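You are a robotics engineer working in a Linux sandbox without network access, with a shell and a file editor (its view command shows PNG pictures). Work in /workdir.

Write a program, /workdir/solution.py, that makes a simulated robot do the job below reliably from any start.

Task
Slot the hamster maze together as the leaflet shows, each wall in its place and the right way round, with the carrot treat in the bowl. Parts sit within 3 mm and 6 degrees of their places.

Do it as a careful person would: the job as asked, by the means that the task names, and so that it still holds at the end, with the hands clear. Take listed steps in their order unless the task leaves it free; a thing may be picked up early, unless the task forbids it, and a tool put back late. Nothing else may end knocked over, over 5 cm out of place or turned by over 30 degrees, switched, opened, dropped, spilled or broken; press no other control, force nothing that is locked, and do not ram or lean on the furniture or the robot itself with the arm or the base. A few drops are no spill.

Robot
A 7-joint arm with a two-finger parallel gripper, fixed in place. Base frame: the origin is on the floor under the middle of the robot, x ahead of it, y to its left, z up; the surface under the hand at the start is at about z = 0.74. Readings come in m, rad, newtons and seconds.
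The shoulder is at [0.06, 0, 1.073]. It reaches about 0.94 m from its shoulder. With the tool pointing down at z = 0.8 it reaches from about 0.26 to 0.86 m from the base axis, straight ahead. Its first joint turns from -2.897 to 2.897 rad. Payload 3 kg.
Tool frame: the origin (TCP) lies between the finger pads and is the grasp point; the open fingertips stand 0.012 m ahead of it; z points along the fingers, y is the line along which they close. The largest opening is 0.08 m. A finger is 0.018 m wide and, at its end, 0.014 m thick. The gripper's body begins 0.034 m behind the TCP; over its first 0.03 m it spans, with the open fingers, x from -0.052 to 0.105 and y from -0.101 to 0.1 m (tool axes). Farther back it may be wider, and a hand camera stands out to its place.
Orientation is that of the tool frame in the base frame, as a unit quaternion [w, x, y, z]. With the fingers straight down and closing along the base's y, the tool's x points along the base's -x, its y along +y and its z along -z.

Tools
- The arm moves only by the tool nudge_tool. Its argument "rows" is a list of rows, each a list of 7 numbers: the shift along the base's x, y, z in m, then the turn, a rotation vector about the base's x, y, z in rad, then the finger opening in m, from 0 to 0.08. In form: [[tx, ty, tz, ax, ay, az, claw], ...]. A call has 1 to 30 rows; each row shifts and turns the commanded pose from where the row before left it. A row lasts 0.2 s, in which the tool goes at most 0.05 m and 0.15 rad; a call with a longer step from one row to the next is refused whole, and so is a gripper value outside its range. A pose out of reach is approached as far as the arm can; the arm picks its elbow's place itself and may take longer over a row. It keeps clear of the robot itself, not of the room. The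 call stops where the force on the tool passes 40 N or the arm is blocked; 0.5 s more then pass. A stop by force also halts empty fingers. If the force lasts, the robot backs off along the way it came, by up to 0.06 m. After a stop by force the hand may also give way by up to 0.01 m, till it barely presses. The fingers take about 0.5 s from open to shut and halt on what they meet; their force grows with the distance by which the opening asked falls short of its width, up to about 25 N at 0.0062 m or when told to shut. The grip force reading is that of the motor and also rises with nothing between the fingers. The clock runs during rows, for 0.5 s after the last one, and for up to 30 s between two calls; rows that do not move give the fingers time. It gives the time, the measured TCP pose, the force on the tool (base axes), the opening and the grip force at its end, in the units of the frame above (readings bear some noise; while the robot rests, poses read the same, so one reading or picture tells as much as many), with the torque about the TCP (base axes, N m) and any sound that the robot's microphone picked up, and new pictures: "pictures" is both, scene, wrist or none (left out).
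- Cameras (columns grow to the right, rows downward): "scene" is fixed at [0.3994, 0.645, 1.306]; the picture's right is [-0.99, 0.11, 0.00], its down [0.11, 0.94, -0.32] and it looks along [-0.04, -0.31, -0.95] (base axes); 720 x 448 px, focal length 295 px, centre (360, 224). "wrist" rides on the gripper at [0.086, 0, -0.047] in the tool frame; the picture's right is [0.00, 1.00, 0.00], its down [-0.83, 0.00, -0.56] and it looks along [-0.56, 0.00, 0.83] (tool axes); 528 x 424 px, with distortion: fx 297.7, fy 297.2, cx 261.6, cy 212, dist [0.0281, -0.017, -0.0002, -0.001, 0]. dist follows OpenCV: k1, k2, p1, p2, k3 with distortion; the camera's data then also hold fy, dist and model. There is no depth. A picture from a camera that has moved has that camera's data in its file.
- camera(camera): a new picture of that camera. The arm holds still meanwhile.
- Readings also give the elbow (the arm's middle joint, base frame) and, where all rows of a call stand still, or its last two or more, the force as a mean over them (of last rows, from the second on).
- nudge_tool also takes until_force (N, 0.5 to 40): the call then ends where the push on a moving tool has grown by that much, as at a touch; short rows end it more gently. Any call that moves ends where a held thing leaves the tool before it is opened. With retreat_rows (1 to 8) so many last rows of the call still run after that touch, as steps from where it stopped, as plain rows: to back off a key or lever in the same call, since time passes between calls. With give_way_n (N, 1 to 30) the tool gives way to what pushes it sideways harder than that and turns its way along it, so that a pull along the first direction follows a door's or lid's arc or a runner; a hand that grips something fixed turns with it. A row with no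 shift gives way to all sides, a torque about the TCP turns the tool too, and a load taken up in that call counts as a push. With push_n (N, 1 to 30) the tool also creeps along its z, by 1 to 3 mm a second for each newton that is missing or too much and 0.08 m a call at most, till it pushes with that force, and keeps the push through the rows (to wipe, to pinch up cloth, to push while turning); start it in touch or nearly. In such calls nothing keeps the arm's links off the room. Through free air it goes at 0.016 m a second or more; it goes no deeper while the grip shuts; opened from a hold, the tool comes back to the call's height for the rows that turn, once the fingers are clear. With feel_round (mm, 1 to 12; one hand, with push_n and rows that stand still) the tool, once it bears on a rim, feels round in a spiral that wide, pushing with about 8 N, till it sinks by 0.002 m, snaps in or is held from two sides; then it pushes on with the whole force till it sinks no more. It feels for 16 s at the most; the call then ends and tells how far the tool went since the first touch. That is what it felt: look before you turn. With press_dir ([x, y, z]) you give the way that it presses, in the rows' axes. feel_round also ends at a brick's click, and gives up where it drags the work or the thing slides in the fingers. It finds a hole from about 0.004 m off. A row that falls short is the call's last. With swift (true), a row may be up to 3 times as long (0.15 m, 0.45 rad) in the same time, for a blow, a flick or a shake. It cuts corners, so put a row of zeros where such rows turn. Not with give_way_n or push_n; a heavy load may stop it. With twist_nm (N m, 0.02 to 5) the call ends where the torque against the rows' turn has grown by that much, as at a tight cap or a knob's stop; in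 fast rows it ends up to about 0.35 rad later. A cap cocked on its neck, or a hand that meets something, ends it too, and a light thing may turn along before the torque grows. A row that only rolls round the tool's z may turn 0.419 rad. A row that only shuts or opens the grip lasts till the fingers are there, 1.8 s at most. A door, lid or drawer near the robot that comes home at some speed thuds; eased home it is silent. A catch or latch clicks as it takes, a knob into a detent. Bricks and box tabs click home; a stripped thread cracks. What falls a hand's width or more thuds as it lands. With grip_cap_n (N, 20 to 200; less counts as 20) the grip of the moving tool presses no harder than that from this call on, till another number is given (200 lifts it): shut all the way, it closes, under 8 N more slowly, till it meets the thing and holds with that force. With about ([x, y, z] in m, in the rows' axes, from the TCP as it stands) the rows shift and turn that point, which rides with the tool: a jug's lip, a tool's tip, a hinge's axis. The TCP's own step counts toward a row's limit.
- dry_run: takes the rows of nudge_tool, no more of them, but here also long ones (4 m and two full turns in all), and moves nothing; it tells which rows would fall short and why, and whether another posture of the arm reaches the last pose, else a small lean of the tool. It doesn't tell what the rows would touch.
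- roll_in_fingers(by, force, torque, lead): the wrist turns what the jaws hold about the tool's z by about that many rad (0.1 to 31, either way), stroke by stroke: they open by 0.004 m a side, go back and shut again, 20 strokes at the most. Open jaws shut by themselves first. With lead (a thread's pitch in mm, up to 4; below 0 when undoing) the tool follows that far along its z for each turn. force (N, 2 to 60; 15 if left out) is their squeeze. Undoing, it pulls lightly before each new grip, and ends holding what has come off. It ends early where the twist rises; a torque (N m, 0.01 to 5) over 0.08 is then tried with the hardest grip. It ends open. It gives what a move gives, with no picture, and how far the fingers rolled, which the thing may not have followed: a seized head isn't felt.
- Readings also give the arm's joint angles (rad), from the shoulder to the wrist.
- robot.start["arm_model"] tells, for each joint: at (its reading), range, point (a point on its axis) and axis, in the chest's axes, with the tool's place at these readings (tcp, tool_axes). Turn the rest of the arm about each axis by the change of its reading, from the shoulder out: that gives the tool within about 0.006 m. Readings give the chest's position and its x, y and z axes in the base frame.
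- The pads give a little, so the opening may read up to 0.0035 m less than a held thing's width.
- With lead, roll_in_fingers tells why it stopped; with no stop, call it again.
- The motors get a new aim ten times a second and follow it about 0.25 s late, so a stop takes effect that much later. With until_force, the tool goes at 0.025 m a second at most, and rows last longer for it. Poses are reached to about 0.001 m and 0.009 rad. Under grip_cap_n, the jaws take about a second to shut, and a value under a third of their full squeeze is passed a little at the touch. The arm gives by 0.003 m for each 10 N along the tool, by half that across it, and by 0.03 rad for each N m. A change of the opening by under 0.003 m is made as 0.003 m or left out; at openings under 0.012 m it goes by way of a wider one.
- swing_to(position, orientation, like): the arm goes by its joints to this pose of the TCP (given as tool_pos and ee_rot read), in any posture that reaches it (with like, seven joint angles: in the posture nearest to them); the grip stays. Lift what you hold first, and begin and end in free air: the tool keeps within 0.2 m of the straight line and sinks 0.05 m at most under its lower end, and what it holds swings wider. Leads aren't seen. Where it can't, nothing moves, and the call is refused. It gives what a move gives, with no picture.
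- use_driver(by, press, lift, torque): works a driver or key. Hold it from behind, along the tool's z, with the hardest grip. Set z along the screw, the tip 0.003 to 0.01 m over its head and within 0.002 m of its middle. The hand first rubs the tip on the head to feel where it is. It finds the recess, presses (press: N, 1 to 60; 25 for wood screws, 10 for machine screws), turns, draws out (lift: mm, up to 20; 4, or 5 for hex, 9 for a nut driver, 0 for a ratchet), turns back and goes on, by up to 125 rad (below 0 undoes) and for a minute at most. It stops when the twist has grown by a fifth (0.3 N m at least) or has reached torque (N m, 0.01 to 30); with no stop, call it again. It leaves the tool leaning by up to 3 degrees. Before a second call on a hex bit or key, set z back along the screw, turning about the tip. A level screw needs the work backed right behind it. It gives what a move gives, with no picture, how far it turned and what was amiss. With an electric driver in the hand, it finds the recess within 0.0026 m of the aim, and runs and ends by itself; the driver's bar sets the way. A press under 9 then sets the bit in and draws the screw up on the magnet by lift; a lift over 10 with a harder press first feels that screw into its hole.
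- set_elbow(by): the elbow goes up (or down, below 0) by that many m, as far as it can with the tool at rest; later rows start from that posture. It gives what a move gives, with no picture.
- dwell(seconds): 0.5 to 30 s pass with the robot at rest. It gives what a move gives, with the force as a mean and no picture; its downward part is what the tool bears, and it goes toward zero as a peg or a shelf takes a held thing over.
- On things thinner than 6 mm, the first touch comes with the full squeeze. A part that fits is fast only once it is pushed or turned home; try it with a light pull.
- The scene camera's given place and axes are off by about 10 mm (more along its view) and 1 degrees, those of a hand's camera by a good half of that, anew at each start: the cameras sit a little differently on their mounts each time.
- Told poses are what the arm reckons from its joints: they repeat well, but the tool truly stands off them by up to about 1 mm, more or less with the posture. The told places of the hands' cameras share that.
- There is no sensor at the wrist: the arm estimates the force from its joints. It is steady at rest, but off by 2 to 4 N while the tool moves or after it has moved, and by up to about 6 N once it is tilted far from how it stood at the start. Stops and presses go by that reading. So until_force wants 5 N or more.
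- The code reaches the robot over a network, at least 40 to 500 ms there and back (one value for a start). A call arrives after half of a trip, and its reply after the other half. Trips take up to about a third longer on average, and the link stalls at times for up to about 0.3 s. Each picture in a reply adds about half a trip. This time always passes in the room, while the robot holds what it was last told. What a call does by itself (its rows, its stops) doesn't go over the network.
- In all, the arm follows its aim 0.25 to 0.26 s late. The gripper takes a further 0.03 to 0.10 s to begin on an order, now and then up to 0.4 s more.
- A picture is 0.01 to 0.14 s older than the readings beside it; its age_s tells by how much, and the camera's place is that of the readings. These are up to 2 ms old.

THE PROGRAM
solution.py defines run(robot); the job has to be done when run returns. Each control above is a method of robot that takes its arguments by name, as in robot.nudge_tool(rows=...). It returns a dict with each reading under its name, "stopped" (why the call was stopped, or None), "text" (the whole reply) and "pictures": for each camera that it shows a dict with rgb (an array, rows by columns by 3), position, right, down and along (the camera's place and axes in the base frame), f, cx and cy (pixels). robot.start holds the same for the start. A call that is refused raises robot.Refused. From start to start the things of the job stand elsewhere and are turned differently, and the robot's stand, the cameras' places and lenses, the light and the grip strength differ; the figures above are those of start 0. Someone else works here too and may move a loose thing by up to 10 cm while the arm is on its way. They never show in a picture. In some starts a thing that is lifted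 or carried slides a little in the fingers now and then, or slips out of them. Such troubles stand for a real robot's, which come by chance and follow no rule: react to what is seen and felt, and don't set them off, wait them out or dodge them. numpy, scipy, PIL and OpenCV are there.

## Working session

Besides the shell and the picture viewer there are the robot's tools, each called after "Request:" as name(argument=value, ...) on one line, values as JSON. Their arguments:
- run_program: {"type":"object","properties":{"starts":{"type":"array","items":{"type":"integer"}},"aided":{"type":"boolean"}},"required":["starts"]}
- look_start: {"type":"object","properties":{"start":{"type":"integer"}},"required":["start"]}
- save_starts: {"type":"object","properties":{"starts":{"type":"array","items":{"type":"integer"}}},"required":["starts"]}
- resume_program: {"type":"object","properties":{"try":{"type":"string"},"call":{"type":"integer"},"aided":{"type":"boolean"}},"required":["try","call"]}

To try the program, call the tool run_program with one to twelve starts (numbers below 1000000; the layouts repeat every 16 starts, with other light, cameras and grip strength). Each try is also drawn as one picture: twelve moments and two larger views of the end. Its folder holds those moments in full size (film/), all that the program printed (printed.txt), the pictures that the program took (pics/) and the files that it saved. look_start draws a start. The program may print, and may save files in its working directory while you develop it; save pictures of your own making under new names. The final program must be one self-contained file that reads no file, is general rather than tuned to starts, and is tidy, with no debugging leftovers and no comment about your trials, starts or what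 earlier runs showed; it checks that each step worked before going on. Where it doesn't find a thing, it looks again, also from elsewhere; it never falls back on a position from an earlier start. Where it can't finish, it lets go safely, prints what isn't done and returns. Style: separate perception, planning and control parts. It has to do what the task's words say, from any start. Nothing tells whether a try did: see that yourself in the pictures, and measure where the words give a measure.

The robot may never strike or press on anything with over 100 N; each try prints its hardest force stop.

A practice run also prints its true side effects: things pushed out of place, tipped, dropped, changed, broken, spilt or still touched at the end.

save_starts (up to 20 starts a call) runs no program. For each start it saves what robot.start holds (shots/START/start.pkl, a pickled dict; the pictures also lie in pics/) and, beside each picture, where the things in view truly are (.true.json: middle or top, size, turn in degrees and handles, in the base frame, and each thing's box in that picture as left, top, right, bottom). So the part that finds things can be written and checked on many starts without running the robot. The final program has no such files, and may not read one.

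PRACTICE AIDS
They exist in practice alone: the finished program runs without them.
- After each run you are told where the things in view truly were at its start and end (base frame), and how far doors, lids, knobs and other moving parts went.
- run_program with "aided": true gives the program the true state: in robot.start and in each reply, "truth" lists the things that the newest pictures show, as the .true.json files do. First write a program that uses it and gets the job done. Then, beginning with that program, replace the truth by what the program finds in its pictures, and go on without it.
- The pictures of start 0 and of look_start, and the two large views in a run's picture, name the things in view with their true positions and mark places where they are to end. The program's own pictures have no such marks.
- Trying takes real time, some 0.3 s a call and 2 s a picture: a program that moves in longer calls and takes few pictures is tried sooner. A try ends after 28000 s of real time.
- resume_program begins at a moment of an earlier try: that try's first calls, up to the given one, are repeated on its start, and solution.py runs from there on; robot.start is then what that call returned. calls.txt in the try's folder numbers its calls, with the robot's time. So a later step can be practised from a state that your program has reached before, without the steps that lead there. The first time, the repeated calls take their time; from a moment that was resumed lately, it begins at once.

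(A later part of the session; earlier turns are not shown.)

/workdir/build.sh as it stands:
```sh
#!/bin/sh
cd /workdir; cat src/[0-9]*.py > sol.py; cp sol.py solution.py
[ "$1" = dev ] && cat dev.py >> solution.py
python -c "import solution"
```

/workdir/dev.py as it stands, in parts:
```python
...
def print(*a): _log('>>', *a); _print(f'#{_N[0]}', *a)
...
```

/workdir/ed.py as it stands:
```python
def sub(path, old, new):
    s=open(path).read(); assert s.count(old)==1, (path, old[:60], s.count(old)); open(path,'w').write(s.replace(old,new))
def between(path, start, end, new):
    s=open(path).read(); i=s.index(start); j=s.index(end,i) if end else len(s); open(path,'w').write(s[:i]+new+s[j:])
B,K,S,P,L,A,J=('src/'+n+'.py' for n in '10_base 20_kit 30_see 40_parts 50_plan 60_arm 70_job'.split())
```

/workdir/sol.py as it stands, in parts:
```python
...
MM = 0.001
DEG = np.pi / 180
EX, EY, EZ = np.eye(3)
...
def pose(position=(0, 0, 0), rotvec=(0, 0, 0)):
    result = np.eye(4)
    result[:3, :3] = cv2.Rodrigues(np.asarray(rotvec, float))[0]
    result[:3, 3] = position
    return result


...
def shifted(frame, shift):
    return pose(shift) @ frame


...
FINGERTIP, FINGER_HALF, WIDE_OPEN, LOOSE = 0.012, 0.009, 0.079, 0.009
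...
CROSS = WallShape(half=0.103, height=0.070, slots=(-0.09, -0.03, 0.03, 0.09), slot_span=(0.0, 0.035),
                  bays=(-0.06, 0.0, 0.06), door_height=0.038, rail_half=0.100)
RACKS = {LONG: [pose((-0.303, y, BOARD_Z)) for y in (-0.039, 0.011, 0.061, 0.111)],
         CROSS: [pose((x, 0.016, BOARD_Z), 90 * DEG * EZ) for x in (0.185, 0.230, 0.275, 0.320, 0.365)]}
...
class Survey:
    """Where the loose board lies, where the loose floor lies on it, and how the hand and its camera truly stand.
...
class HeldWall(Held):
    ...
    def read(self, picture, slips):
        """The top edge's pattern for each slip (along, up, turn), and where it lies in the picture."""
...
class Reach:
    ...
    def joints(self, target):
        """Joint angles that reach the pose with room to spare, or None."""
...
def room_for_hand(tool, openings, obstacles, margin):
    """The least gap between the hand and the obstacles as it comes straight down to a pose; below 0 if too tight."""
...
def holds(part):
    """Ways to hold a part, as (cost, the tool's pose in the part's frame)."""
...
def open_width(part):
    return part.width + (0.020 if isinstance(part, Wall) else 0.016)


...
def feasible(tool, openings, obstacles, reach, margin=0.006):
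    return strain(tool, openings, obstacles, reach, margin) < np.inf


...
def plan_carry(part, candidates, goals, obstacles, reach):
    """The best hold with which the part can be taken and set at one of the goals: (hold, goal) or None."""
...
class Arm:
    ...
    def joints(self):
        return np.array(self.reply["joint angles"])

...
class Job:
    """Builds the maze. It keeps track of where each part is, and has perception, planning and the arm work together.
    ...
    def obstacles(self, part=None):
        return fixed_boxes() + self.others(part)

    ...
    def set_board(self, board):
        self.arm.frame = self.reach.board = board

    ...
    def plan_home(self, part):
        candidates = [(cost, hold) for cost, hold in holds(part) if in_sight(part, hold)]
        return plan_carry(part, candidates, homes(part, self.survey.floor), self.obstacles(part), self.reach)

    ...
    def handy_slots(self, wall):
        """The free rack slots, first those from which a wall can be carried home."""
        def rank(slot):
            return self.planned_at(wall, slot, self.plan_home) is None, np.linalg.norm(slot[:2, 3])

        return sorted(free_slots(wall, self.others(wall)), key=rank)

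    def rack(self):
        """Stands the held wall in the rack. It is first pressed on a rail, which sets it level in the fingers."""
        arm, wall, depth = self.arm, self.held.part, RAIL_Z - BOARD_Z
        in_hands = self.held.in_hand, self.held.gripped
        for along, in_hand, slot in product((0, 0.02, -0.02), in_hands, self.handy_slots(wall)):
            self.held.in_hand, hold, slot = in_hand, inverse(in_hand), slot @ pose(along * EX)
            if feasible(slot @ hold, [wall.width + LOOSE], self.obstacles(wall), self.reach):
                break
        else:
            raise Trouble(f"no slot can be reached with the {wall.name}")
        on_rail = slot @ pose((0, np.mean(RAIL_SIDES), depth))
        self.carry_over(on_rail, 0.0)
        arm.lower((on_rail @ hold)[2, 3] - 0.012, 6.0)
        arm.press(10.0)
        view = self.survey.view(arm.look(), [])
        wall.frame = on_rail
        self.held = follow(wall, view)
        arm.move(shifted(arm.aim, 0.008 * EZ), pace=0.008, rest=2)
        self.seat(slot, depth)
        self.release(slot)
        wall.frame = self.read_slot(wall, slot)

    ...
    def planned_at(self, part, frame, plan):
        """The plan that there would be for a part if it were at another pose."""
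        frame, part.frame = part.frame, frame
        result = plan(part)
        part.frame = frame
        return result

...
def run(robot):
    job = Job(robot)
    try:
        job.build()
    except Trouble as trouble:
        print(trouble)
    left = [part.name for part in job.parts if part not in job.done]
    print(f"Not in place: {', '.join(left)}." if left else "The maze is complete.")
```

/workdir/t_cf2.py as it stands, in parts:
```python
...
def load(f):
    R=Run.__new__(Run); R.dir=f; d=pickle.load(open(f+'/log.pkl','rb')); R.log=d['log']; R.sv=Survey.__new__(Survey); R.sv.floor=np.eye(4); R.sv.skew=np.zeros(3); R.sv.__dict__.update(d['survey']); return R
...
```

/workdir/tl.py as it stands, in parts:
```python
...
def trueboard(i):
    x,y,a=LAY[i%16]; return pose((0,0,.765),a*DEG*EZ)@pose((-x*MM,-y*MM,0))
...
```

```bash
cd /workdir && cat > t_far.py <<'E'
from tl import *
import sys
i=int(sys.argv[1]); s=pickle.load(open(f'shots/{i}/start.pkl','rb'))
class R: start=s
job=Job(R); B=trueboard(i); job.set_board(B)
job.survey=Survey.__new__(Survey); job.survey.floor=np.eye(4)
P=job.parts
for p in P[:7]: p.frame=p.home
for p,k in zip(P[7:11],(3,1,2,4)): p.frame=RACKS[CROSS][k]
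red=P[7]
for dy in (-.001,0,.001):
  red.frame=RACKS[CROSS][3]@pose((dy,0,0))
  print('home',job.plan_home(red) is not None)
  slots=job.handy_slots(red); print([(round(x[0,3]*1000),round(x[1,0]), job.planned_at(red,x,job.plan_home) is not None) for x in slots])
  ob=job.obstacles(red)
  hold,goal=plan_carry(red,holds(red),slots[:1],ob,job.reach); print(hold[:3,3]*1000,np.arcsin(hold[2,0])/DEG)
  T=slots[0]@hold
  print('room',room_for_hand(T,[red.width+LOOSE],ob,.006)*1000,'at take',room_for_hand(red.frame@hold,[open_width(red),red.width],ob,.006)*1000, job.reach.joints(T), job.reach.joints(red.frame@hold))
  for d in ((0,0,-1),(0,0,-2),(2,0,0),(-2,0,0)):
    h=shifted(hold,np.array(d)*MM); print(d,[[feasible(x@pose(a*EX)@h,[red.width+LOOSE],ob,job.reach) for a in (0,.02,-.02)] for x in slots[:2]])
E
python t_far.py 228
```

```text
home False
[(185, 1, True), (185, -1, True), (320, 1, False), (320, -1, False)]
[-60.   0.  50.] -10.0
room 0.26119185457334615 at take 1.5000000000000044 [ 0.15  0.81  0.    1.62  0.19  0.58 -0.79] [-0.    1.13  0.    1.02  0.16  0.88 -0.88]
(0, 0, -1) [[np.True_, False, False], [False, False, False]]
(0, 0, -2) [[np.True_, False, False], [False, False, False]]
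(2, 0, 0) [[np.True_, False, False], [False, False, False]]
(-2, 0, 0) [[False, False, False], [False, False, False]]
home False
[(185, 1, True), (185, -1, True), (320, 1, False), (320, -1, False)]
[-60.   0.  50.] -10.0
room 0.26119185457334615 at take 1.5000000000000044 [ 0.15  0.81  0.    1.62  0.19  0.58 -0.79] [-0.    1.13  0.    1.01  0.16  0.88 -0.88]
(0, 0, -1) [[np.True_, False, False], [False, False, False]]
(0, 0, -2) [[np.True_, False, False], [False, False, False]]
(2, 0, 0) [[np.True_, False, False], [False, False, False]]
(-2, 0, 0) [[False, False, False], [False, False, False]]
home False
[(185, 1, True), (185, -1, True), (320, 1, False), (320, -1, False)]
[-60.   0.  50.] -10.0
room 0.26119185457334615 at take 1.5000000000000044 [ 0.15  0.81  0.    1.62  0.19  0.58 -0.79] [ 0.    1.14  0.    1.01  0.16  0.88 -0.88]
(0, 0, -1) [[np.True_, False, False], [False, False, False]]
(0, 0, -2) [[np.True_, False, False], [False, False, False]]
(2, 0, 0) [[np.True_, False, False], [False, False, False]]
(-2, 0, 0) [[False, False, False], [False, False, False]]
```

```bash
cd /workdir && python - <<'E'
from ed import *
sub(J,'''        """Stands the held wall in the rack. It is first pressed on a rail, which sets it level in the fingers."""
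''','''        """Stands the held wall in the rack. It is first pressed on a rail, which sets it level in the fingers.

        The hand is allowed a little less room than in planning, as no grip comes out exactly as planned.
        """
''')
sub(J,"[wall.width + LOOSE], self.obstacles(wall), self.reach):","[wall.width + LOOSE], self.obstacles(wall), self.reach, margin=0.004):")
import glob,re
for d in sorted(glob.glob('runs/0[456]*_start*/log.txt')):
    n=int(d.split('/')[1][:3])
    if n not in (43,44,46,53,54,63,69): continue
    for blk in open(d).read().split('\n== ')[1:]:
        L=blk.split('\n'); t=sum(l.startswith(' take') for l in L); tr=sum(l.startswith('>>') and 'complete' not in l for l in L)
        s=sum(l.startswith('  sight') for l in L)
        if (t>2 or s>7) and not tr: print(d.split('/')[1],L[0],'takes',t,'sights',s)
E
./build.sh dev; python lint.py 120
```

```text
043_start138 bowl (call 25) takes 1 sights 9
044_start148 red cross wall (call 187) takes 2 sights 8
044_start148 brown cross wall (call 256) takes 2 sights 8
044_start151 green long wall (call 124) takes 1 sights 12
044_start152 green long wall (call 173) takes 1 sights 9
044_start152 red post (call 337) takes 1 sights 9
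046_start161 red post (call 292) takes 1 sights 15
046_start164 red cross wall (call 188) takes 2 sights 8
053_start193 yellow long wall (call 145) takes 2 sights 8
054_start196 red cross wall (call 189) takes 3 sights 12
063_start209 yellow long wall (call 145) takes 2 sights 8
063_start212 red cross wall (call 192) takes 2 sights 8
069_start209 yellow long wall (call 214) takes 2 sights 9
069_start225 yellow long wall (call 139) takes 2 sights 8
unused run
local likeliest {'row'}
local measure {'view'}
long []
```

```bash
cd /workdir && cp -r src old/src_ctx18a
```

```text
(no output)
```

Request:
run_program(starts=[228,239,240,241,242,243,244,245,246,247,248,249])

```text
start 228: the program ran to its end; ended at 747 s after 374 calls; force stops 0; side effects: none; picture: runs/072_start228/film.png
truly, at the start (base frame, m): green long wall middle [0.459, 0.496, 0.79], turned -45.0 degrees; yellow long wall middle [0.53, 0.566, 0.79], turned -45.0 degrees; blue long wall middle [0.424, 0.46, 0.79], turned -45.0 degrees; brown long wall middle [0.494, 0.531, 0.79], turned -45.0 degrees; brown cross wall middle [0.839, 0.122, 0.784], turned -45.0 degrees; red cross wall middle [0.903, 0.059, 0.784], turned -45.0 degrees; white cross wall middle [0.808, 0.154, 0.784], turned -45.0 degrees; pink cross wall middle [0.871, 0.091, 0.784], turned -45.0 degrees; brown cross wall middle [0.935, 0.027, 0.784], turned -45.0 degrees; green marker post middle [0.334, 0.451, 0.809], turned -45.0 degrees; red marker post middle [0.376, 0.409, 0.809], turned -45.0 degrees; treat bowl middle [0.453, 0.305, 0.762], turned -140.0 degrees; carrot treat middle [0.733, 0.112, 0.756], turned -51.0 degrees; hamster maze work board middle [0.641, 0.278, 0.752], turned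 -45.0 degrees; maze floor middle [0.665, 0.274, 0.757], turned -45.0 degrees
truly, at the end (base frame, m): green long wall middle [0.61, 0.217, 0.794], turned -45.0 degrees; yellow long wall middle [0.652, 0.26, 0.794], turned -45.0 degrees; blue long wall middle [0.694, 0.303, 0.794], turned -45.0 degrees; brown long wall middle [0.737, 0.345, 0.794], turned -45.0 degrees; brown cross wall middle [0.588, 0.366, 0.8], turned -45.0 degrees; red cross wall middle [0.631, 0.324, 0.8], turned -45.0 degrees; white cross wall middle [0.673, 0.281, 0.8], turned -45.0 degrees; pink cross wall middle [0.716, 0.239, 0.8], turned -45.0 degrees; brown cross wall middle [0.758, 0.196, 0.8], turned -45.0 degrees; green marker post middle [0.499, 0.286, 0.813], turned -89.0 degrees; red marker post middle [0.652, 0.133, 0.813], turned -90.0 degrees; treat bowl middle [0.694, 0.174, 0.766], turned -78.0 degrees; carrot treat middle [0.694, 0.176, 0.765], turned -45.0 degrees; maze floor middle [0.665, 0.274, 0.757], turned -45.0 degrees; hamster maze work board middle [0.641, 0.278, 0.752], turned -45.0 degrees; leaflet middle [0.888, 0.497, 0.873], turned -40.0 degrees
#374 The maze is complete.
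calls [31, 24, 24, 21, 20, 20, 23, 48, 22, 21, 47, 23, 26] pics 131 real 1074

start 239: the program ran to its end; ended at 699 s after 354 calls; force stops 0; side effects: none; picture: runs/072_start239/film.png
truly, at the start (base frame, m): green long wall middle [0.317, 0.566, 0.79], turned -45.0 degrees; yellow long wall middle [0.388, 0.637, 0.79], turned -45.0 degrees; blue long wall middle [0.282, 0.531, 0.79], turned -45.0 degrees; brown long wall middle [0.353, 0.602, 0.79], turned -45.0 degrees; brown cross wall middle [0.698, 0.193, 0.784], turned -45.0 degrees; red cross wall middle [0.762, 0.129, 0.784], turned -45.0 degrees; white cross wall middle [0.666, 0.225, 0.784], turned -45.0 degrees; pink cross wall middle [0.73, 0.161, 0.784], turned -45.0 degrees; brown cross wall middle [0.793, 0.098, 0.784], turned -45.0 degrees; green marker post middle [0.192, 0.522, 0.809], turned -45.0 degrees; red marker post middle [0.235, 0.479, 0.809], turned -45.0 degrees; treat bowl middle [0.214, 0.422, 0.762], turned -106.0 degrees; carrot treat middle [0.504, 0.159, 0.756], turned -145.0 degrees; maze floor middle [0.524, 0.344, 0.757], turned -45.0 degrees; hamster maze work board middle [0.5, 0.349, 0.752], turned -45.0 degrees
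truly, at the end (base frame, m): green long wall middle [0.468, 0.289, 0.794], turned -45.0 degrees; yellow long wall middle [0.511, 0.331, 0.794], turned -45.0 degrees; blue long wall middle [0.553, 0.373, 0.794], turned -45.0 degrees; brown long wall middle [0.596, 0.416, 0.794], turned -45.0 degrees; brown cross wall middle [0.447, 0.437, 0.8], turned -45.0 degrees; red cross wall middle [0.49, 0.395, 0.8], turned -45.0 degrees; white cross wall middle [0.532, 0.352, 0.8], turned -45.0 degrees; pink cross wall middle [0.575, 0.31, 0.8], turned -45.0 degrees; brown cross wall middle [0.617, 0.267, 0.8], turned -45.0 degrees; green marker post middle [0.358, 0.356, 0.813], turned -122.0 degrees; red marker post middle [0.51, 0.204, 0.813], turned -123.0 degrees; treat bowl middle [0.553, 0.246, 0.766], turned -135.0 degrees; carrot treat middle [0.552, 0.245, 0.765], turned -135.0 degrees; maze floor middle [0.524, 0.344, 0.757], turned -45.0 degrees; hamster maze work board middle [0.5, 0.349, 0.752], turned -45.0 degrees; leaflet middle [0.77, 0.561, 0.873], turned -62.0 degrees
#192 red cross wall: it slid in the fingers
#354 The maze is complete.
calls [28, 25, 24, 18, 19, 21, 26, 47, 21, 20, 22, 32, 27] pics 125 real 962

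start 240: the program ran to its end; ended at 536 s after 324 calls; force stops 0; side effects: none; picture: runs/072_start240/film.png
truly, at the start (base frame, m): green long wall middle [0.317, 0.566, 0.79], turned -45.0 degrees; yellow long wall middle [0.388, 0.637, 0.79], turned -45.0 degrees; blue long wall middle [0.282, 0.531, 0.79], turned -45.0 degrees; brown long wall middle [0.353, 0.602, 0.79], turned -45.0 degrees; brown cross wall middle [0.698, 0.193, 0.784], turned -45.0 degrees; red cross wall middle [0.762, 0.129, 0.784], turned -45.0 degrees; white cross wall middle [0.666, 0.225, 0.784], turned -45.0 degrees; pink cross wall middle [0.73, 0.161, 0.784], turned -45.0 degrees; brown cross wall middle [0.793, 0.098, 0.784], turned -45.0 degrees; green marker post middle [0.192, 0.522, 0.809], turned -45.0 degrees; red marker post middle [0.235, 0.479, 0.809], turned -45.0 degrees; treat bowl middle [0.281, 0.344, 0.762], turned 171.0 degrees; carrot treat middle [0.507, 0.158, 0.756], turned -131.0 degrees; hamster maze work board middle [0.5, 0.349, 0.752], turned -45.0 degrees; maze floor middle [0.524, 0.344, 0.757], turned -45.0 degrees
truly, at the end (base frame, m): green long wall middle [0.468, 0.289, 0.794], turned -45.0 degrees; yellow long wall middle [0.511, 0.331, 0.794], turned -45.0 degrees; blue long wall middle [0.553, 0.373, 0.794], turned -45.0 degrees; brown long wall middle [0.596, 0.416, 0.794], turned -45.0 degrees; brown cross wall middle [0.447, 0.437, 0.8], turned -45.0 degrees; red cross wall middle [0.489, 0.395, 0.8], turned -45.0 degrees; white cross wall middle [0.532, 0.352, 0.8], turned -45.0 degrees; pink cross wall middle [0.574, 0.309, 0.8], turned -45.0 degrees; brown cross wall middle [0.617, 0.267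, 0.8], turned -45.0 degrees; green marker post middle [0.358, 0.356, 0.813], turned -124.0 degrees; red marker post middle [0.51, 0.204, 0.813], turned -122.0 degrees; treat bowl middle [0.553, 0.246, 0.766], turned 156.0 degrees; carrot treat middle [0.552, 0.247, 0.765], turned -132.0 degrees; maze floor middle [0.524, 0.344, 0.757], turned -45.0 degrees; hamster maze work board middle [0.5, 0.349, 0.752], turned -45.0 degrees; leaflet middle [0.764, 0.547, 0.873], turned -47.0 degrees
#324 The maze is complete.
calls [26, 25, 24, 20, 22, 21, 25, 19, 19, 22, 21, 19, 36] pics 113 real 757

start 241: the program ran to its end; ended at 618 s after 317 calls; force stops 0; side effects: none; picture: runs/072_start241/film.png
truly, at the start (base frame, m): green long wall middle [0.388, 0.637, 0.79], turned -45.0 degrees; yellow long wall middle [0.459, 0.708, 0.79], turned -45.0 degrees; blue long wall middle [0.353, 0.602, 0.79], turned -45.0 degrees; brown long wall middle [0.424, 0.672, 0.79], turned -45.0 degrees; brown cross wall middle [0.769, 0.264, 0.784], turned -45.0 degrees; red cross wall middle [0.832, 0.2, 0.784], turned -45.0 degrees; white cross wall middle [0.737, 0.296, 0.784], turned -45.0 degrees; pink cross wall middle [0.8, 0.232, 0.784], turned -45.0 degrees; brown cross wall middle [0.864, 0.168, 0.784], turned -45.0 degrees; green marker post middle [0.263, 0.593, 0.809], turned -45.0 degrees; red marker post middle [0.305, 0.55, 0.809], turned -45.0 degrees; treat bowl middle [0.296, 0.435, 0.753], turned 35.0 degrees; carrot treat middle [0.61, 0.161, 0.756], turned 6.0 degrees; hamster maze work board middle [0.571, 0.419, 0.752], turned -45.0 degrees; maze floor middle [0.595, 0.415, 0.757], turned -45.0 degrees
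truly, at the end (base frame, m): green long wall middle [0.539, 0.359, 0.794], turned -45.0 degrees; yellow long wall middle [0.582, 0.401, 0.794], turned -45.0 degrees; blue long wall middle [0.624, 0.444, 0.794], turned -45.0 degrees; brown long wall middle [0.667, 0.486, 0.794], turned -45.0 degrees; brown cross wall middle [0.519, 0.507, 0.8], turned -45.0 degrees; red cross wall middle [0.56, 0.465, 0.8], turned -45.0 degrees; white cross wall middle [0.603, 0.423, 0.8], turned -45.0 degrees; pink cross wall middle [0.645, 0.38, 0.8], turned -45.0 degrees; brown cross wall middle [0.688, 0.337, 0.8], turned -45.0 degrees; green marker post middle [0.429, 0.427, 0.813], turned -122.0 degrees; red marker post middle [0.581, 0.274, 0.813], turned -102.0 degrees; treat bowl middle [0.624, 0.316, 0.766], turned 19.0 degrees; carrot treat middle [0.625, 0.318, 0.765], turned 44.0 degrees; maze floor middle [0.595, 0.415, 0.757], turned -45.0 degrees; hamster maze work board middle [0.571, 0.419, 0.752], turned -45.0 degrees; leaflet middle [0.793, 0.677, 0.873], turned -38.0 degrees
#317 The maze is complete.
calls [29, 25, 26, 20, 21, 21, 22, 21, 21, 22, 21, 18, 26] pics 112 real 848

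start 242: the program ran to its end; ended at 664 s after 334 calls; force stops 0; side effects: none; picture: runs/072_start242/film.png
truly, at the start (base frame, m): green long wall middle [0.575, 0.176, 0.79], turned -90.0 degrees; yellow long wall middle [0.675, 0.176, 0.79], turned -90.0 degrees; blue long wall middle [0.525, 0.176, 0.79], turned -90.0 degrees; brown long wall middle [0.625, 0.176, 0.79], turned -90.0 degrees; brown cross wall middle [0.58, -0.357, 0.784], turned -90.0 degrees; red cross wall middle [0.58, -0.447, 0.784], turned -90.0 degrees; white cross wall middle [0.58, -0.312, 0.784], turned -90.0 degrees; pink cross wall middle [0.58, -0.402, 0.784], turned -90.0 degrees; brown cross wall middle [0.58, -0.492, 0.784], turned -90.0 degrees; green marker post middle [0.455, 0.233, 0.809], turned -90.0 degrees; red marker post middle [0.455, 0.173, 0.809], turned -90.0 degrees; treat bowl middle [0.369, 0.029, 0.753], turned -140.0 degrees; carrot treat middle [0.403, -0.283, 0.756], turned -6.0 degrees; hamster maze work board middle [0.55, -0.107, 0.752], turned -90.0 degrees; maze floor middle [0.564, -0.127, 0.757], turned -90.0 degrees; leaflet middle [0.888, -0.159, 0.873], turned -100.0 degrees
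truly, at the end (base frame, m): green long wall middle [0.485, -0.127, 0.794], turned -90.0 degrees; yellow long wall middle [0.545, -0.127, 0.794], turned -90.0 degrees; blue long wall middle [0.605, -0.127, 0.794], turned -90.0 degrees; brown long wall middle [0.665, -0.127, 0.794], turned -90.0 degrees; brown cross wall middle [0.576, -0.007, 0.8], turned -90.0 degrees; red cross wall middle [0.576, -0.067, 0.8], turned -90.0 degrees; white cross wall middle [0.576, -0.127, 0.8], turned -90.0 degrees; pink cross wall middle [0.576, -0.187, 0.8], turned -90.0 degrees; brown cross wall middle [0.575, -0.247, 0.8], turned -90.0 degrees; green marker post middle [0.455, -0.001, 0.813], turned -167.0 degrees; red marker post middle [0.455, -0.217, 0.813], turned -169.0 degrees; treat bowl middle [0.516, -0.217, 0.766], turned -140.0 degrees; carrot treat middle [0.515, -0.217, 0.765], turned 0.0 degrees; maze floor middle [0.564, -0.127, 0.757], turned -90.0 degrees; hamster maze work board middle [0.55, -0.107, 0.752], turned -90.0 degrees; leaflet middle [0.888, -0.159, 0.873], turned -100.0 degrees
#334 The maze is complete.
calls [27, 26, 25, 21, 18, 21, 25, 21, 24, 19, 21, 32, 29] pics 115 real 880

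start 243: the program ran to its end; ended at 937 s after 397 calls; force stops 0; side effects: none; picture: runs/072_start243/film.png
truly, at the start (base frame, m): green long wall middle [0.388, 0.566, 0.79], turned -45.0 degrees; yellow long wall middle [0.459, 0.637, 0.79], turned -45.0 degrees; blue long wall middle [0.353, 0.531, 0.79], turned -45.0 degrees; brown long wall middle [0.424, 0.602, 0.79], turned -45.0 degrees; brown cross wall middle [0.769, 0.193, 0.784], turned -45.0 degrees; red cross wall middle [0.832, 0.129, 0.784], turned -45.0 degrees; white cross wall middle [0.737, 0.225, 0.784], turned -45.0 degrees; pink cross wall middle [0.8, 0.161, 0.784], turned -45.0 degrees; brown cross wall middle [0.864, 0.098, 0.784], turned -45.0 degrees; green marker post middle [0.263, 0.522, 0.809], turned -45.0 degrees; red marker post middle [0.305, 0.479, 0.809], turned -45.0 degrees; treat bowl middle [0.311, 0.359, 0.758], turned -20.0 degrees; carrot treat middle [0.624, 0.034, 0.747], turned -176.0 degrees; hamster maze work board middle [0.571, 0.349, 0.752], turned -45.0 degrees; maze floor middle [0.595, 0.344, 0.757], turned -45.0 degrees
truly, at the end (base frame, m): green long wall middle [0.539, 0.288, 0.794], turned -45.0 degrees; yellow long wall middle [0.581, 0.331, 0.794], turned -45.0 degrees; blue long wall middle [0.624, 0.373, 0.794], turned -45.0 degrees; brown long wall middle [0.666, 0.416, 0.794], turned -45.0 degrees; brown cross wall middle [0.518, 0.437, 0.8], turned -45.0 degrees; red cross wall middle [0.56, 0.395, 0.8], turned -45.0 degrees; white cross wall middle [0.603, 0.352, 0.8], turned -45.0 degrees; pink cross wall middle [0.645, 0.31, 0.8], turned -45.0 degrees; brown cross wall middle [0.688, 0.267,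 0.8], turned 135.0 degrees; green marker post middle [0.428, 0.356, 0.813], turned -123.0 degrees; red marker post middle [0.581, 0.204, 0.813], turned -103.0 degrees; treat bowl middle [0.624, 0.247, 0.766], turned 8.0 degrees; carrot treat middle [0.623, 0.246, 0.765], turned 136.0 degrees; maze floor middle [0.595, 0.344, 0.757], turned -45.0 degrees; hamster maze work board middle [0.571, 0.349, 0.752], turned -45.0 degrees; leaflet middle [0.786, 0.563, 0.873], turned -45.0 degrees
#257 brown cross wall: it slipped out of the fingers
#397 The maze is complete.
calls [30, 25, 24, 21, 20, 22, 25, 21, 18, 21, 87, 33, 26] pics 134 real 1223

start 244: the program ran to its end; ended at 1181 s after 545 calls; force stops 2, the hardest at 44 N; side effects: none; picture: runs/072_start244/film.png
truly, at the start (base frame, m): green long wall middle [0.459, 0.496, 0.79], turned -45.0 degrees; yellow long wall middle [0.53, 0.566, 0.79], turned -45.0 degrees; blue long wall middle [0.424, 0.46, 0.79], turned -45.0 degrees; brown long wall middle [0.494, 0.531, 0.79], turned -45.0 degrees; brown cross wall middle [0.839, 0.122, 0.784], turned -45.0 degrees; red cross wall middle [0.903, 0.059, 0.784], turned -45.0 degrees; white cross wall middle [0.808, 0.154, 0.784], turned -45.0 degrees; pink cross wall middle [0.871, 0.091, 0.784], turned -45.0 degrees; brown cross wall middle [0.935, 0.027, 0.784], turned -45.0 degrees; green marker post middle [0.334, 0.451, 0.809], turned -45.0 degrees; red marker post middle [0.376, 0.409, 0.809], turned -45.0 degrees; treat bowl middle [0.453, 0.305, 0.762], turned -140.0 degrees; carrot treat middle [0.733, 0.112, 0.756], turned -51.0 degrees
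truly, at the end (base frame, m): green long wall middle [0.527, 0.302, 0.794], turned -46.0 degrees; yellow long wall middle [0.57, 0.344, 0.794], turned -46.0 degrees; blue long wall middle [0.613, 0.386, 0.794], turned -46.0 degrees; brown long wall middle [0.656, 0.427, 0.794], turned -46.0 degrees; brown cross wall middle [0.755, 0.204, 0.784], turned -46.0 degrees; red cross wall middle [0.75, 0.255, 0.765], turned -69.0 degrees; white cross wall middle [0.592, 0.365, 0.8], turned -46.0 degrees; pink cross wall middle [0.787, 0.172, 0.784], turned -46.0 degrees; brown cross wall middle [0.849, 0.107, 0.784], turned -46.0 degrees; green marker post middle [0.254, 0.539, 0.809], turned -46.0 degrees; red marker post middle [0.296, 0.496, 0.809], turned -46.0 degrees; treat bowl middle [0.611, 0.258, 0.766], turned -80.0 degrees; carrot treat middle [0.613, 0.258, 0.765], turned -46.0 degrees; maze floor middle [0.584, 0.357, 0.757], turned -46.0 degrees; hamster maze work board middle [0.559, 0.362, 0.752], turned -46.0 degrees; leaflet middle [0.888, 0.497, 0.873], turned -40.0 degrees
#142 green long wall: it slid in the fingers
#170 green long wall: it slipped out of the fingers
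#248 red cross wall: the arm was stopped on its way (stopped in row 12: the force on the tool passed its limit at 44 N (the readings are from after the stop); the commanded pose is now the measured one)
#249 red cross wall: the arm was stopped on its way (stopped in row 4: the force on the tool passed its limit at 44 N (the readings are from after the stop); the commanded pose is now the measured one)
#356 red cross wall: the red cross wall does not go into its place
#356 red cross wall: no slot can be reached with the red cross wall
#378 red cross wall: the red cross wall can't be reached
#388 red cross wall: the red cross wall can't be reached
#399 red cross wall: the red cross wall can't be reached
#410 red cross wall: the red cross wall can't be reached
#420 red cross wall: the red cross wall can't be reached
#430 red cross wall: the red cross wall can't be reached
#440 red cross wall: the red cross wall can't be reached
#450 red cross wall: the red cross wall can't be reached
#460 red cross wall: the red cross wall can't be reached
#470 red cross wall: the red cross wall can't be reached
#481 red cross wall: the red cross wall can't be reached
#492 red cross wall: the red cross wall can't be reached
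#502 red cross wall: the red cross wall can't be reached
#512 red cross wall: the red cross wall can't be reached
#522 red cross wall: the red cross wall can't be reached
#533 red cross wall: the red cross wall can't be reached
#545 Not in place: red cross wall, brown cross wall, pink cross wall, brown cross wall, red post, green post.
calls [31, 24, 24, 20, 76, 17, 25, 303] pics 200 real 1719

start 245: the program ran to its end; ended at 639 s after 339 calls; force stops 0; side effects: none; picture: runs/072_start245/film.png
truly, at the start (base frame, m): green long wall middle [0.424, 0.531, 0.79], turned -45.0 degrees; yellow long wall middle [0.494, 0.602, 0.79], turned -45.0 degrees; blue long wall middle [0.388, 0.496, 0.79], turned -45.0 degrees; brown long wall middle [0.459, 0.566, 0.79], turned -45.0 degrees; brown cross wall middle [0.804, 0.158, 0.784], turned -45.0 degrees; red cross wall middle [0.868, 0.094, 0.784], turned -45.0 degrees; white cross wall middle [0.772, 0.189, 0.784], turned -45.0 degrees; pink cross wall middle [0.836, 0.126, 0.784], turned -45.0 degrees; brown cross wall middle [0.899, 0.062, 0.784], turned -45.0 degrees; green marker post middle [0.298, 0.486, 0.809], turned -45.0 degrees; red marker post middle [0.341, 0.444, 0.809], turned -45.0 degrees; treat bowl middle [0.326, 0.337, 0.757], turned 36.0 degrees; carrot treat middle [0.639, 0.058, 0.756], turned -175.0 degrees; hamster maze work board middle [0.606, 0.313, 0.752], turned -45.0 degrees; maze floor middle [0.63, 0.309, 0.757], turned -45.0 degrees
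truly, at the end (base frame, m): green long wall middle [0.574, 0.253, 0.794], turned -45.0 degrees; yellow long wall middle [0.617, 0.296, 0.794], turned -45.0 degrees; blue long wall middle [0.659, 0.338, 0.794], turned -45.0 degrees; brown long wall middle [0.702, 0.38, 0.794], turned -45.0 degrees; brown cross wall middle [0.553, 0.402, 0.8], turned -45.0 degrees; red cross wall middle [0.596, 0.36, 0.8], turned -45.0 degrees; white cross wall middle [0.638, 0.317, 0.8], turned -45.0 degrees; pink cross wall middle [0.681, 0.275, 0.8], turned -45.0 degrees; brown cross wall middle [0.723, 0.232, 0.8], turned -45.0 degrees; green marker post middle [0.465, 0.32, 0.814], turned -102.0 degrees; red marker post middle [0.616, 0.168, 0.813], turned -91.0 degrees; treat bowl middle [0.659, 0.211, 0.766], turned 79.0 degrees; carrot treat middle [0.658, 0.21, 0.765], turned -136.0 degrees; maze floor middle [0.63, 0.309, 0.757], turned -45.0 degrees; hamster maze work board middle [0.606, 0.313, 0.752], turned -45.0 degrees; leaflet middle [0.867, 0.498, 0.873], turned -51.0 degrees
#339 The maze is complete.
calls [29, 26, 24, 20, 23, 17, 25, 22, 18, 21, 22, 42, 26] pics 118 real 870

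start 246: the program ran to its end; ended at 591 s after 323 calls; force stops 0; side effects: none; picture: runs/072_start246/film.png
truly, at the start (base frame, m): green long wall middle [0.424, 0.531, 0.79], turned -45.0 degrees; yellow long wall middle [0.494, 0.602, 0.79], turned -45.0 degrees; blue long wall middle [0.388, 0.496, 0.79], turned -45.0 degrees; brown long wall middle [0.459, 0.566, 0.79], turned -45.0 degrees; brown cross wall middle [0.804, 0.158, 0.784], turned -45.0 degrees; red cross wall middle [0.868, 0.094, 0.784], turned -45.0 degrees; white cross wall middle [0.772, 0.189, 0.784], turned -45.0 degrees; pink cross wall middle [0.836, 0.126, 0.784], turned -45.0 degrees; brown cross wall middle [0.899, 0.062, 0.784], turned -45.0 degrees; green marker post middle [0.298, 0.486, 0.809], turned -45.0 degrees; red marker post middle [0.341, 0.444, 0.809], turned -45.0 degrees; treat bowl middle [0.317, 0.345, 0.757], turned 131.0 degrees; carrot treat middle [0.622, 0.081, 0.756], turned 142.0 degrees
truly, at the end (base frame, m): green long wall middle [0.574, 0.254, 0.794], turned -45.0 degrees; yellow long wall middle [0.617, 0.296, 0.794], turned -45.0 degrees; blue long wall middle [0.66, 0.338, 0.794], turned -45.0 degrees; brown long wall middle [0.702, 0.38, 0.794], turned -45.0 degrees; brown cross wall middle [0.553, 0.402, 0.8], turned -45.0 degrees; red cross wall middle [0.596, 0.36, 0.8], turned -45.0 degrees; white cross wall middle [0.638, 0.317, 0.8], turned -45.0 degrees; pink cross wall middle [0.681, 0.274, 0.8], turned -45.0 degrees; brown cross wall middle [0.723, 0.232, 0.8], turned -45.0 degrees; green marker post middle [0.464, 0.321, 0.814], turned -103.0 degrees; red marker post middle [0.617, 0.168, 0.813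], turned -90.0 degrees; treat bowl middle [0.66, 0.211, 0.766], turned 167.0 degrees; carrot treat middle [0.66, 0.211, 0.765], turned 135.0 degrees; maze floor middle [0.63, 0.309, 0.757], turned -45.0 degrees; hamster maze work board middle [0.606, 0.313, 0.752], turned -45.0 degrees; leaflet middle [0.834, 0.507, 0.873], turned -49.0 degrees
#323 The maze is complete.
calls [28, 25, 24, 20, 22, 17, 25, 18, 20, 21, 20, 32, 26] pics 115 real 818

start 247: the program ran to its end; ended at 543 s after 324 calls; force stops 0; side effects: none; picture: runs/072_start247/film.png
truly, at the start (base frame, m): green long wall middle [0.388, 0.566, 0.79], turned -45.0 degrees; yellow long wall middle [0.459, 0.637, 0.79], turned -45.0 degrees; blue long wall middle [0.353, 0.531, 0.79], turned -45.0 degrees; brown long wall middle [0.424, 0.602, 0.79], turned -45.0 degrees; brown cross wall middle [0.769, 0.193, 0.784], turned -45.0 degrees; red cross wall middle [0.832, 0.129, 0.784], turned -45.0 degrees; white cross wall middle [0.737, 0.225, 0.784], turned -45.0 degrees; pink cross wall middle [0.8, 0.161, 0.784], turned -45.0 degrees; brown cross wall middle [0.864, 0.098, 0.784], turned -45.0 degrees; green marker post middle [0.263, 0.522, 0.809], turned -45.0 degrees; red marker post middle [0.305, 0.479, 0.809], turned -45.0 degrees; treat bowl middle [0.35, 0.445, 0.762], turned 90.0 degrees; carrot treat middle [0.618, 0.075, 0.756], turned -4.0 degrees
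truly, at the end (base frame, m): green long wall middle [0.54, 0.29, 0.794], turned -45.0 degrees; yellow long wall middle [0.582, 0.332, 0.794], turned -45.0 degrees; blue long wall middle [0.625, 0.374, 0.794], turned -45.0 degrees; brown long wall middle [0.667, 0.417, 0.794], turned -45.0 degrees; brown cross wall middle [0.519, 0.437, 0.8], turned -45.0 degrees; red cross wall middle [0.561, 0.395, 0.8], turned -45.0 degrees; white cross wall middle [0.603, 0.353, 0.8], turned -45.0 degrees; pink cross wall middle [0.646, 0.31, 0.8], turned -45.0 degrees; brown cross wall middle [0.688, 0.268, 0.8], turned -45.0 degrees; green marker post middle [0.428, 0.357, 0.813], turned -107.0 degrees; red marker post middle [0.581, 0.204, 0.813], turned -103.0 degrees; treat bowl middle [0.624, 0.246, 0.766], turned -15.0 degrees; carrot treat middle [0.623, 0.247, 0.765], turned 46.0 degrees; maze floor middle [0.595, 0.344, 0.757], turned -45.0 degrees; hamster maze work board middle [0.571, 0.349, 0.752], turned -45.0 degrees; leaflet middle [0.807, 0.573, 0.873], turned -41.0 degrees
#324 The maze is complete.
calls [31, 26, 25, 20, 21, 20, 25, 18, 22, 22, 21, 22, 27] pics 113 real 762

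start 248: the program ran to its end; ended at 576 s after 335 calls; force stops 0; side effects: none; picture: runs/072_start248/film.png
truly, at the start (base frame, m): green long wall middle [0.424, 0.531, 0.79], turned -45.0 degrees; yellow long wall middle [0.494, 0.602, 0.79], turned -45.0 degrees; blue long wall middle [0.388, 0.496, 0.79], turned -45.0 degrees; brown long wall middle [0.459, 0.566, 0.79], turned -45.0 degrees; brown cross wall middle [0.804, 0.158, 0.784], turned -45.0 degrees; red cross wall middle [0.868, 0.094, 0.784], turned -45.0 degrees; white cross wall middle [0.772, 0.19, 0.784], turned -45.0 degrees; pink cross wall middle [0.836, 0.126, 0.784], turned -45.0 degrees; brown cross wall middle [0.899, 0.062, 0.784], turned -45.0 degrees; green marker post middle [0.298, 0.486, 0.809], turned -45.0 degrees; red marker post middle [0.341, 0.444, 0.809], turned -45.0 degrees; treat bowl middle [0.346, 0.383, 0.762], turned 90.0 degrees; carrot treat middle [0.607, 0.127, 0.756], turned -9.0 degrees; hamster maze work board middle [0.606, 0.313, 0.752], turned -45.0 degrees; maze floor middle [0.63, 0.309, 0.757], turned -45.0 degrees
truly, at the end (base frame, m): green long wall middle [0.574, 0.253, 0.794], turned -45.0 degrees; yellow long wall middle [0.617, 0.296, 0.794], turned -45.0 degrees; blue long wall middle [0.659, 0.338, 0.794], turned -45.0 degrees; brown long wall middle [0.702, 0.38, 0.794], turned -45.0 degrees; brown cross wall middle [0.553, 0.401, 0.8], turned -45.0 degrees; red cross wall middle [0.596, 0.359, 0.8], turned -45.0 degrees; white cross wall middle [0.638, 0.317, 0.8], turned -45.0 degrees; pink cross wall middle [0.68, 0.274, 0.8], turned -45.0 degrees; brown cross wall middle [0.723, 0.232, 0.8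], turned -45.0 degrees; green marker post middle [0.464, 0.32, 0.814], turned -101.0 degrees; red marker post middle [0.617, 0.168, 0.813], turned -90.0 degrees; treat bowl middle [0.659, 0.21, 0.766], turned 135.0 degrees; carrot treat middle [0.658, 0.21, 0.765], turned -64.0 degrees; maze floor middle [0.63, 0.309, 0.757], turned -45.0 degrees; hamster maze work board middle [0.606, 0.313, 0.752], turned -45.0 degrees; leaflet middle [0.852, 0.479, 0.873], turned -49.0 degrees
#335 The maze is complete.
calls [29, 23, 28, 22, 20, 22, 26, 19, 20, 21, 22, 21, 37] pics 116 real 813

start 249: the program ran to its end; ended at 617 s after 340 calls; force stops 0; side effects: none; picture: runs/072_start249/film.png
truly, at the start (base frame, m): green long wall middle [0.317, 0.566, 0.79], turned -45.0 degrees; yellow long wall middle [0.388, 0.637, 0.79], turned -45.0 degrees; blue long wall middle [0.282, 0.531, 0.79], turned -45.0 degrees; brown long wall middle [0.353, 0.602, 0.79], turned -45.0 degrees; brown cross wall middle [0.698, 0.193, 0.784], turned -45.0 degrees; red cross wall middle [0.762, 0.129, 0.784], turned -45.0 degrees; white cross wall middle [0.666, 0.225, 0.784], turned -45.0 degrees; pink cross wall middle [0.73, 0.161, 0.784], turned -45.0 degrees; brown cross wall middle [0.793, 0.098, 0.784], turned -45.0 degrees; green marker post middle [0.192, 0.522, 0.809], turned -45.0 degrees; red marker post middle [0.235, 0.479, 0.809], turned -45.0 degrees; treat bowl middle [0.286, 0.403, 0.762], turned -91.0 degrees; carrot treat middle [0.572, 0.018, 0.747], turned -101.0 degrees; maze floor middle [0.524, 0.344, 0.757], turned -45.0 degrees; hamster maze work board middle [0.5, 0.349, 0.752], turned -45.0 degrees; leaflet middle [0.733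, 0.601, 0.873], turned -33.0 degrees
truly, at the end (base frame, m): green long wall middle [0.467, 0.288, 0.794], turned -45.0 degrees; yellow long wall middle [0.51, 0.331, 0.794], turned -45.0 degrees; blue long wall middle [0.553, 0.373, 0.794], turned -45.0 degrees; brown long wall middle [0.596, 0.415, 0.794], turned -45.0 degrees; brown cross wall middle [0.447, 0.437, 0.8], turned -45.0 degrees; red cross wall middle [0.489, 0.394, 0.8], turned -45.0 degrees; white cross wall middle [0.532, 0.352, 0.8], turned -45.0 degrees; pink cross wall middle [0.574, 0.309, 0.8], turned -45.0 degrees; brown cross wall middle [0.616, 0.267, 0.8], turned -45.0 degrees; green marker post middle [0.358, 0.356, 0.813], turned -122.0 degrees; red marker post middle [0.51, 0.203, 0.813], turned -124.0 degrees; treat bowl middle [0.553, 0.246, 0.766], turned -91.0 degrees; carrot treat middle [0.554, 0.245, 0.765], turned 128.0 degrees; maze floor middle [0.524, 0.344, 0.757], turned -45.0 degrees; hamster maze work board middle [0.5, 0.349, 0.752], turned -45.0 degrees; leaflet middle [0.733, 0.601, 0.873], turned -33.0 degrees
#340 The maze is complete.
calls [28, 27, 25, 21, 24, 21, 26, 21, 21, 22, 22, 22, 36] pics 118 real 836
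```

```bash
cd /workdir; awk '/^   #/{n=substr($1,2)+0} n>=228 && n<=275' runs/072_start244/log.txt | sed 's/  */ /g' | cut -c1-200
```

```text
 #229 nudge t392 at[ -0.4 5.8 123.4] off[-0.5 0.1 -0.7] [-0.2 -0. 0.3] F[-1.8 -1.9 -0.8] gap 3.8 q3 0.55 w-0.4,0.9 
 pic83 measure True slid [-0.1 0. 0.1] [0. 0. 0.]
 sight c[ -0.3 11. 108.9] yaw 90.2 roll -0.0 pitch 0.1 
 #231 nudge t393 at[ -0.3 5.8 123.6] off[-0.7 0.1 -0.6] [-0.3 -0.2 0. ] F[-2.7 -1.4 -0.5] gap 3.8 q3 0.55 w-0.4,0.9 
 pic84 measure True slid [-0. 0. 0.1] [0. 0.1 0. ]
 sight c[ -0.2 11.2 108.9] yaw 89.7 roll -0.1 pitch 0.1 
 #233 nudge t394 at[ 0.7 6.4 123.5] off[ 0. 0.9 -0.7] [0.1 0.1 0.2] F[-1.3 -1.3 -1.2] gap 3.8 q3 0.55 w-0.4,0.9 
 #234 nudge t398 at[ 0.4 5.9 56.5] off[-0.3 0.5 -1.2] [0.1 0.1 0.2] F[-0.1 -1.6 -1.7] gap 3.8 q3 0.49 w-0.5,0.8 
 #235 nudge t400 at[ 0.6 6.2 49.3] off[-0.1 0.8 4.6] [-0. -0. 0.2] F[-1.8 -0.2 -2.5] gap 3.8 q3 0.48 w-0.5,0.8 TOUCH
 pic85 measure True slid [-1.5 0. 0.1] [ 0. -0.3 0. ]
 sight c[ 0.4 12.1 35. ] yaw 90.2 roll 0.1 pitch -0.5 
 rises [-0.9 0.9]
 #237 nudge t402 at[ 0.6 6.1 49.3] off[ 0. -0.1 -0. ] [0. 0. 0.] F[-1.8 0.1 -3.2] gap 12.9 q3 0.48 w-0.5,0.8 
 #238 nudge t404 at[ 0. 5.8 89.1] off[-0.6 -0.4 -0.2] [-0.1 0. 0. ] F[-3. -0.4 -4.6] gap 12.9 q3 0.51 w-0.4,0.8 
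 #239 nudge t407 at[206.8 -80.2 300.4] off[ 0.1 -0.6 -0.2] [-0.1 -0.2 -0. ] F[-1. 2.7 -1.8] gap 12.9 q3 0.55 w-0.2,1.6 
 #241 nudge t410 at[ 29.5 10.2 308.9] off[-0.4 -0.2 0.3] [-0. 0.1 -0.2] F[ 1.3 -2.7 -3.9] gap 12.9 q3 0.45 w-0.6,1.8 
 overview pics 86 87
 confirm pic87 white cross wall 0.76 c[-0.5 12.1 35.3] yaw 90.0 roll 0.9 pitch -0.0 
== red cross wall (call 242)
 take c[320. 16. 19.] yaw 90.0 roll 0.0 pitch -0.0 hold [-60. 0. 50.] lean 10 
 #243 nudge t425 at[319.9 -44.5 76. ] off[-0.1 -0.6 -0. ] [-0.1 0.2 -0.1] F[-1. 0.3 -2. ] gap 24.1 q3 0.52 w-0.4,1.0 
 #244 nudge t427 at[320. -44.3 34. ] off[-0. -0.4 -0. ] [-0.1 0.2 -0.1] F[-3. 0.1 -0.9] gap 24.1 q3 0.50 w-0.4,0.9 
 #245 nudge t428 at[320.1 -44.4 34.1] off[ 0.1 -0.4 0.1] [-0.1 0.2 -0.1] F[-3.1 0.1 -1. ] gap 3.8 q3 0.50 w-0.4,0.9 
 #247 nudge t430 at[320.2 -44.8 49.3] off[ 0.2 -0.8 0.3] [-0.2 0.1 -0. ] F[-0.8 0.1 -3.7] gap 3.8 q3 0.50 w-0.4,0.9 
 rack
 #248 nudge t438 at[192.3 -49.9 157.9] off[12.5 -4.9 59.6] [ 0.4 -1.7 -0.9] F[ 1.2 -2.2 -2. ] gap 3.8 q3 0.60 w-0.4,0.8 row 12: the force on the tool passed its limi
>> red cross wall: the arm was stopped on its way (stopped in row 12: the force on the tool passed its limit at 44 N (the readings are from after the stop); the commanded pose is now the measured one)
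 rack
 #249 nudge t443 at[193.2 -50.8 156.8] off[13.4 -5.9 58.5] [ 0.8 -2.3 -1. ] F[-2.1 -1.4 -0.2] gap 3.8 q3 0.59 w-0.4,0.8 row 4: the force on the tool passed its limit
>> red cross wall: the arm was stopped on its way (stopped in row 4: the force on the tool passed its limit at 44 N (the readings are from after the stop); the commanded pose is now the measured one)
 #250 nudge t444 at[193.7 -50.5 156.4] off[ 0.4 0.3 131.1] [ 0.1 -0.1 -0. ] F[-0.6 1.1 -2.9] gap 3.8 q3 0.59 w-0.4,0.7 TOUCH
 #251 nudge t445 at[192.8 -50.1 156.5] off[-0.8 0.4 0.1] [-0.1 0. 0.1] F[-3.3 0.6 -3.3] gap 13.6 q3 0.59 w-0.4,0.7 
 #252 nudge t446 at[192.9 -50.2 196.3] off[-0.8 0.3 -0.1] [ 0. -0. 0.] F[-2.4 -2.3 -4.2] gap 13.6 q3 0.62 w-0.4,0.8 
 #253 nudge t447 at[192.8 -50.3 196.8] off[-0.8 0.3 0.4] [ 0. -0. 0.] F[-2.5 -2.3 -4.5] gap 33.6 q3 0.62 w-0.4,0.8 
 #254 nudge t448 at[192.8 -50.3 196.7] off[-0.8 0.3 0.3] [0. 0. 0.] F[-2.6 -2.2 -4.5] gap 33.6 q3 0.62 w-0.4,0.8 
 #255 nudge t451 at[206.1 -79.3 300.7] off[-0.6 0.3 0.1] [ 0.2 0.3 -0. ] F[-0.1 -1.1 -1.3] gap 33.6 q3 0.63 w-0.2,1.6 
 #257 nudge t453 at[ 29.1 10.9 309. ] off[-0.8 0.5 0.4] [0.2 0.2 0.1] F[ 1.3 -2. -0.6] gap 33.6 q3 0.48 w-0.6,1.8 
 board moved [17.7 -0.8 0. ] [ 0. 0. -0.7]
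 floor moved [-3.3 0.5 0. ] [0. 0. 0.]
 overview pics 89 90
 search pic90 c[185.8 -62.9 23.2] yaw 90.1 roll -3.6 pitch -0.7
 #259 nudge t462 at[149.5 -56.2 321. ] off[-1.3 0.1 0.5] [-0.1 0.4 0.1] F[-1.8 -1.7 -1.9] gap 33.6 q3 0.64 w-0.5,0.8 
 #261 nudge t466 at[ 198.5 -105.5 321.1] off[-0.8 -0.6 0.6] [ 0. 0.5 -0.1] F[-1.1 0.8 -4.1] gap 33.6 q3 0.59 w-0.1,1.7 
 locate pic92 0.50 c[185. -49.5 22.6] yaw 89.9 roll 0.6 pitch 1.7
 #263 nudge t499 at[ 83.9 -24.4 321. ] off[-1.2 -0.8 0.5] [0.2 0.2 0. ] F[-0.7 -2.6 -2.5] gap 33.6 q3 0.36 w-0.5,1.7 
 #265 nudge t502 at[199.2 -69.9 321.2] off[-1.3 -0.3 0.7] [ 0.2 -0. -0. ] F[-1.2 -0.5 -3. ] gap 33.6 q3 0.56 w0.1,1.1 
 #266 nudge t504 at[200.4 -70.4 320.1] off[-0.2 -0.7 -0.4] [ 0.2 -0. -0. ] F[-1.8 -0.7 -2.8] gap 33.6 q3 0.55 w0.1,1.1 
 locate pic94 0.53 c[185. -62.6 25.2] yaw 89.8 roll 0.8 pitch -0.4
 found pic94 c[185. -62.6 25.2] yaw 89.8 roll 0.8 pitch -0.4 
 pinch c[185. -62.6 25.2] yaw 89.8 roll 0.8 pitch -0.4 hold[-90. 0. 50.] roll 1
 #268 nudge t537 at[ 184.8 -153.4 77.2] off[-0.6 -0.5 -0.4] [-0.1 0.4 0.2] F[-1.5 -1.4 -2.8] gap 23.8 q3 0.49 w-0.4,0.7 
 #269 nudge t540 at[ 185.3 -153.3 39. ] off[ 0.4 -0.6 -0.6] [-0.1 0.4 0.2] F[-2.5 -1. -1.1] gap 23.8 q3 0.45 w-0.4,0.7 
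 #270 nudge t541 at[ 185.5 -153.2 39.1] off[ 0.6 -0.6 -0.5] [-0.1 0.4 0.1] F[-2.2 -1.3 -0.5] gap 3.8 q3 0.45 w-0.4,0.7 
 #271 nudge t542 at[ 185. -152.8 54.1] off[ 0.1 -0.1 -0.5] [-0.1 0.4 0.2] F[ 0.2 -1.6 -1.7] gap 3.8 q3 0.46 w-0.4,0.7 
 #272 nudge t546 at[ 185.2 -153.2 124.6] off[ 0.3 -0.5 0. ] [-0.1 0.4 0.1] F[-0.5 -0.4 -4.8] gap 3.8 q3 0.52 w-0.3,0.8 
 #273 nudge t546 at[ 185. -153.2 124.3] off[ 0.1 -0.5 -0.3] [-0.1 0.4 0.2] F[-0.4 -0.3 -4.8] gap 3.8 q3 0.52 w-0.3,0.8 
 #274 nudge t549 at[ 184.9 -153.1 144.3] off[-0. -0.4 -0.3] [-0.1 0.4 0.2] F[-0.8 -0.7 -3.8] gap 3.8 q3 0.53 w-0.3,0.9 
 rack
 #275 nudge t556 at[314.9 -74.1 97.4] off[ 0.1 -0.1 -0.6] [0.1 0.2 0. ] F[-2.9 -2.5 -0.3] gap 3.8 q3 0.40 w-0.4,1.2 
```

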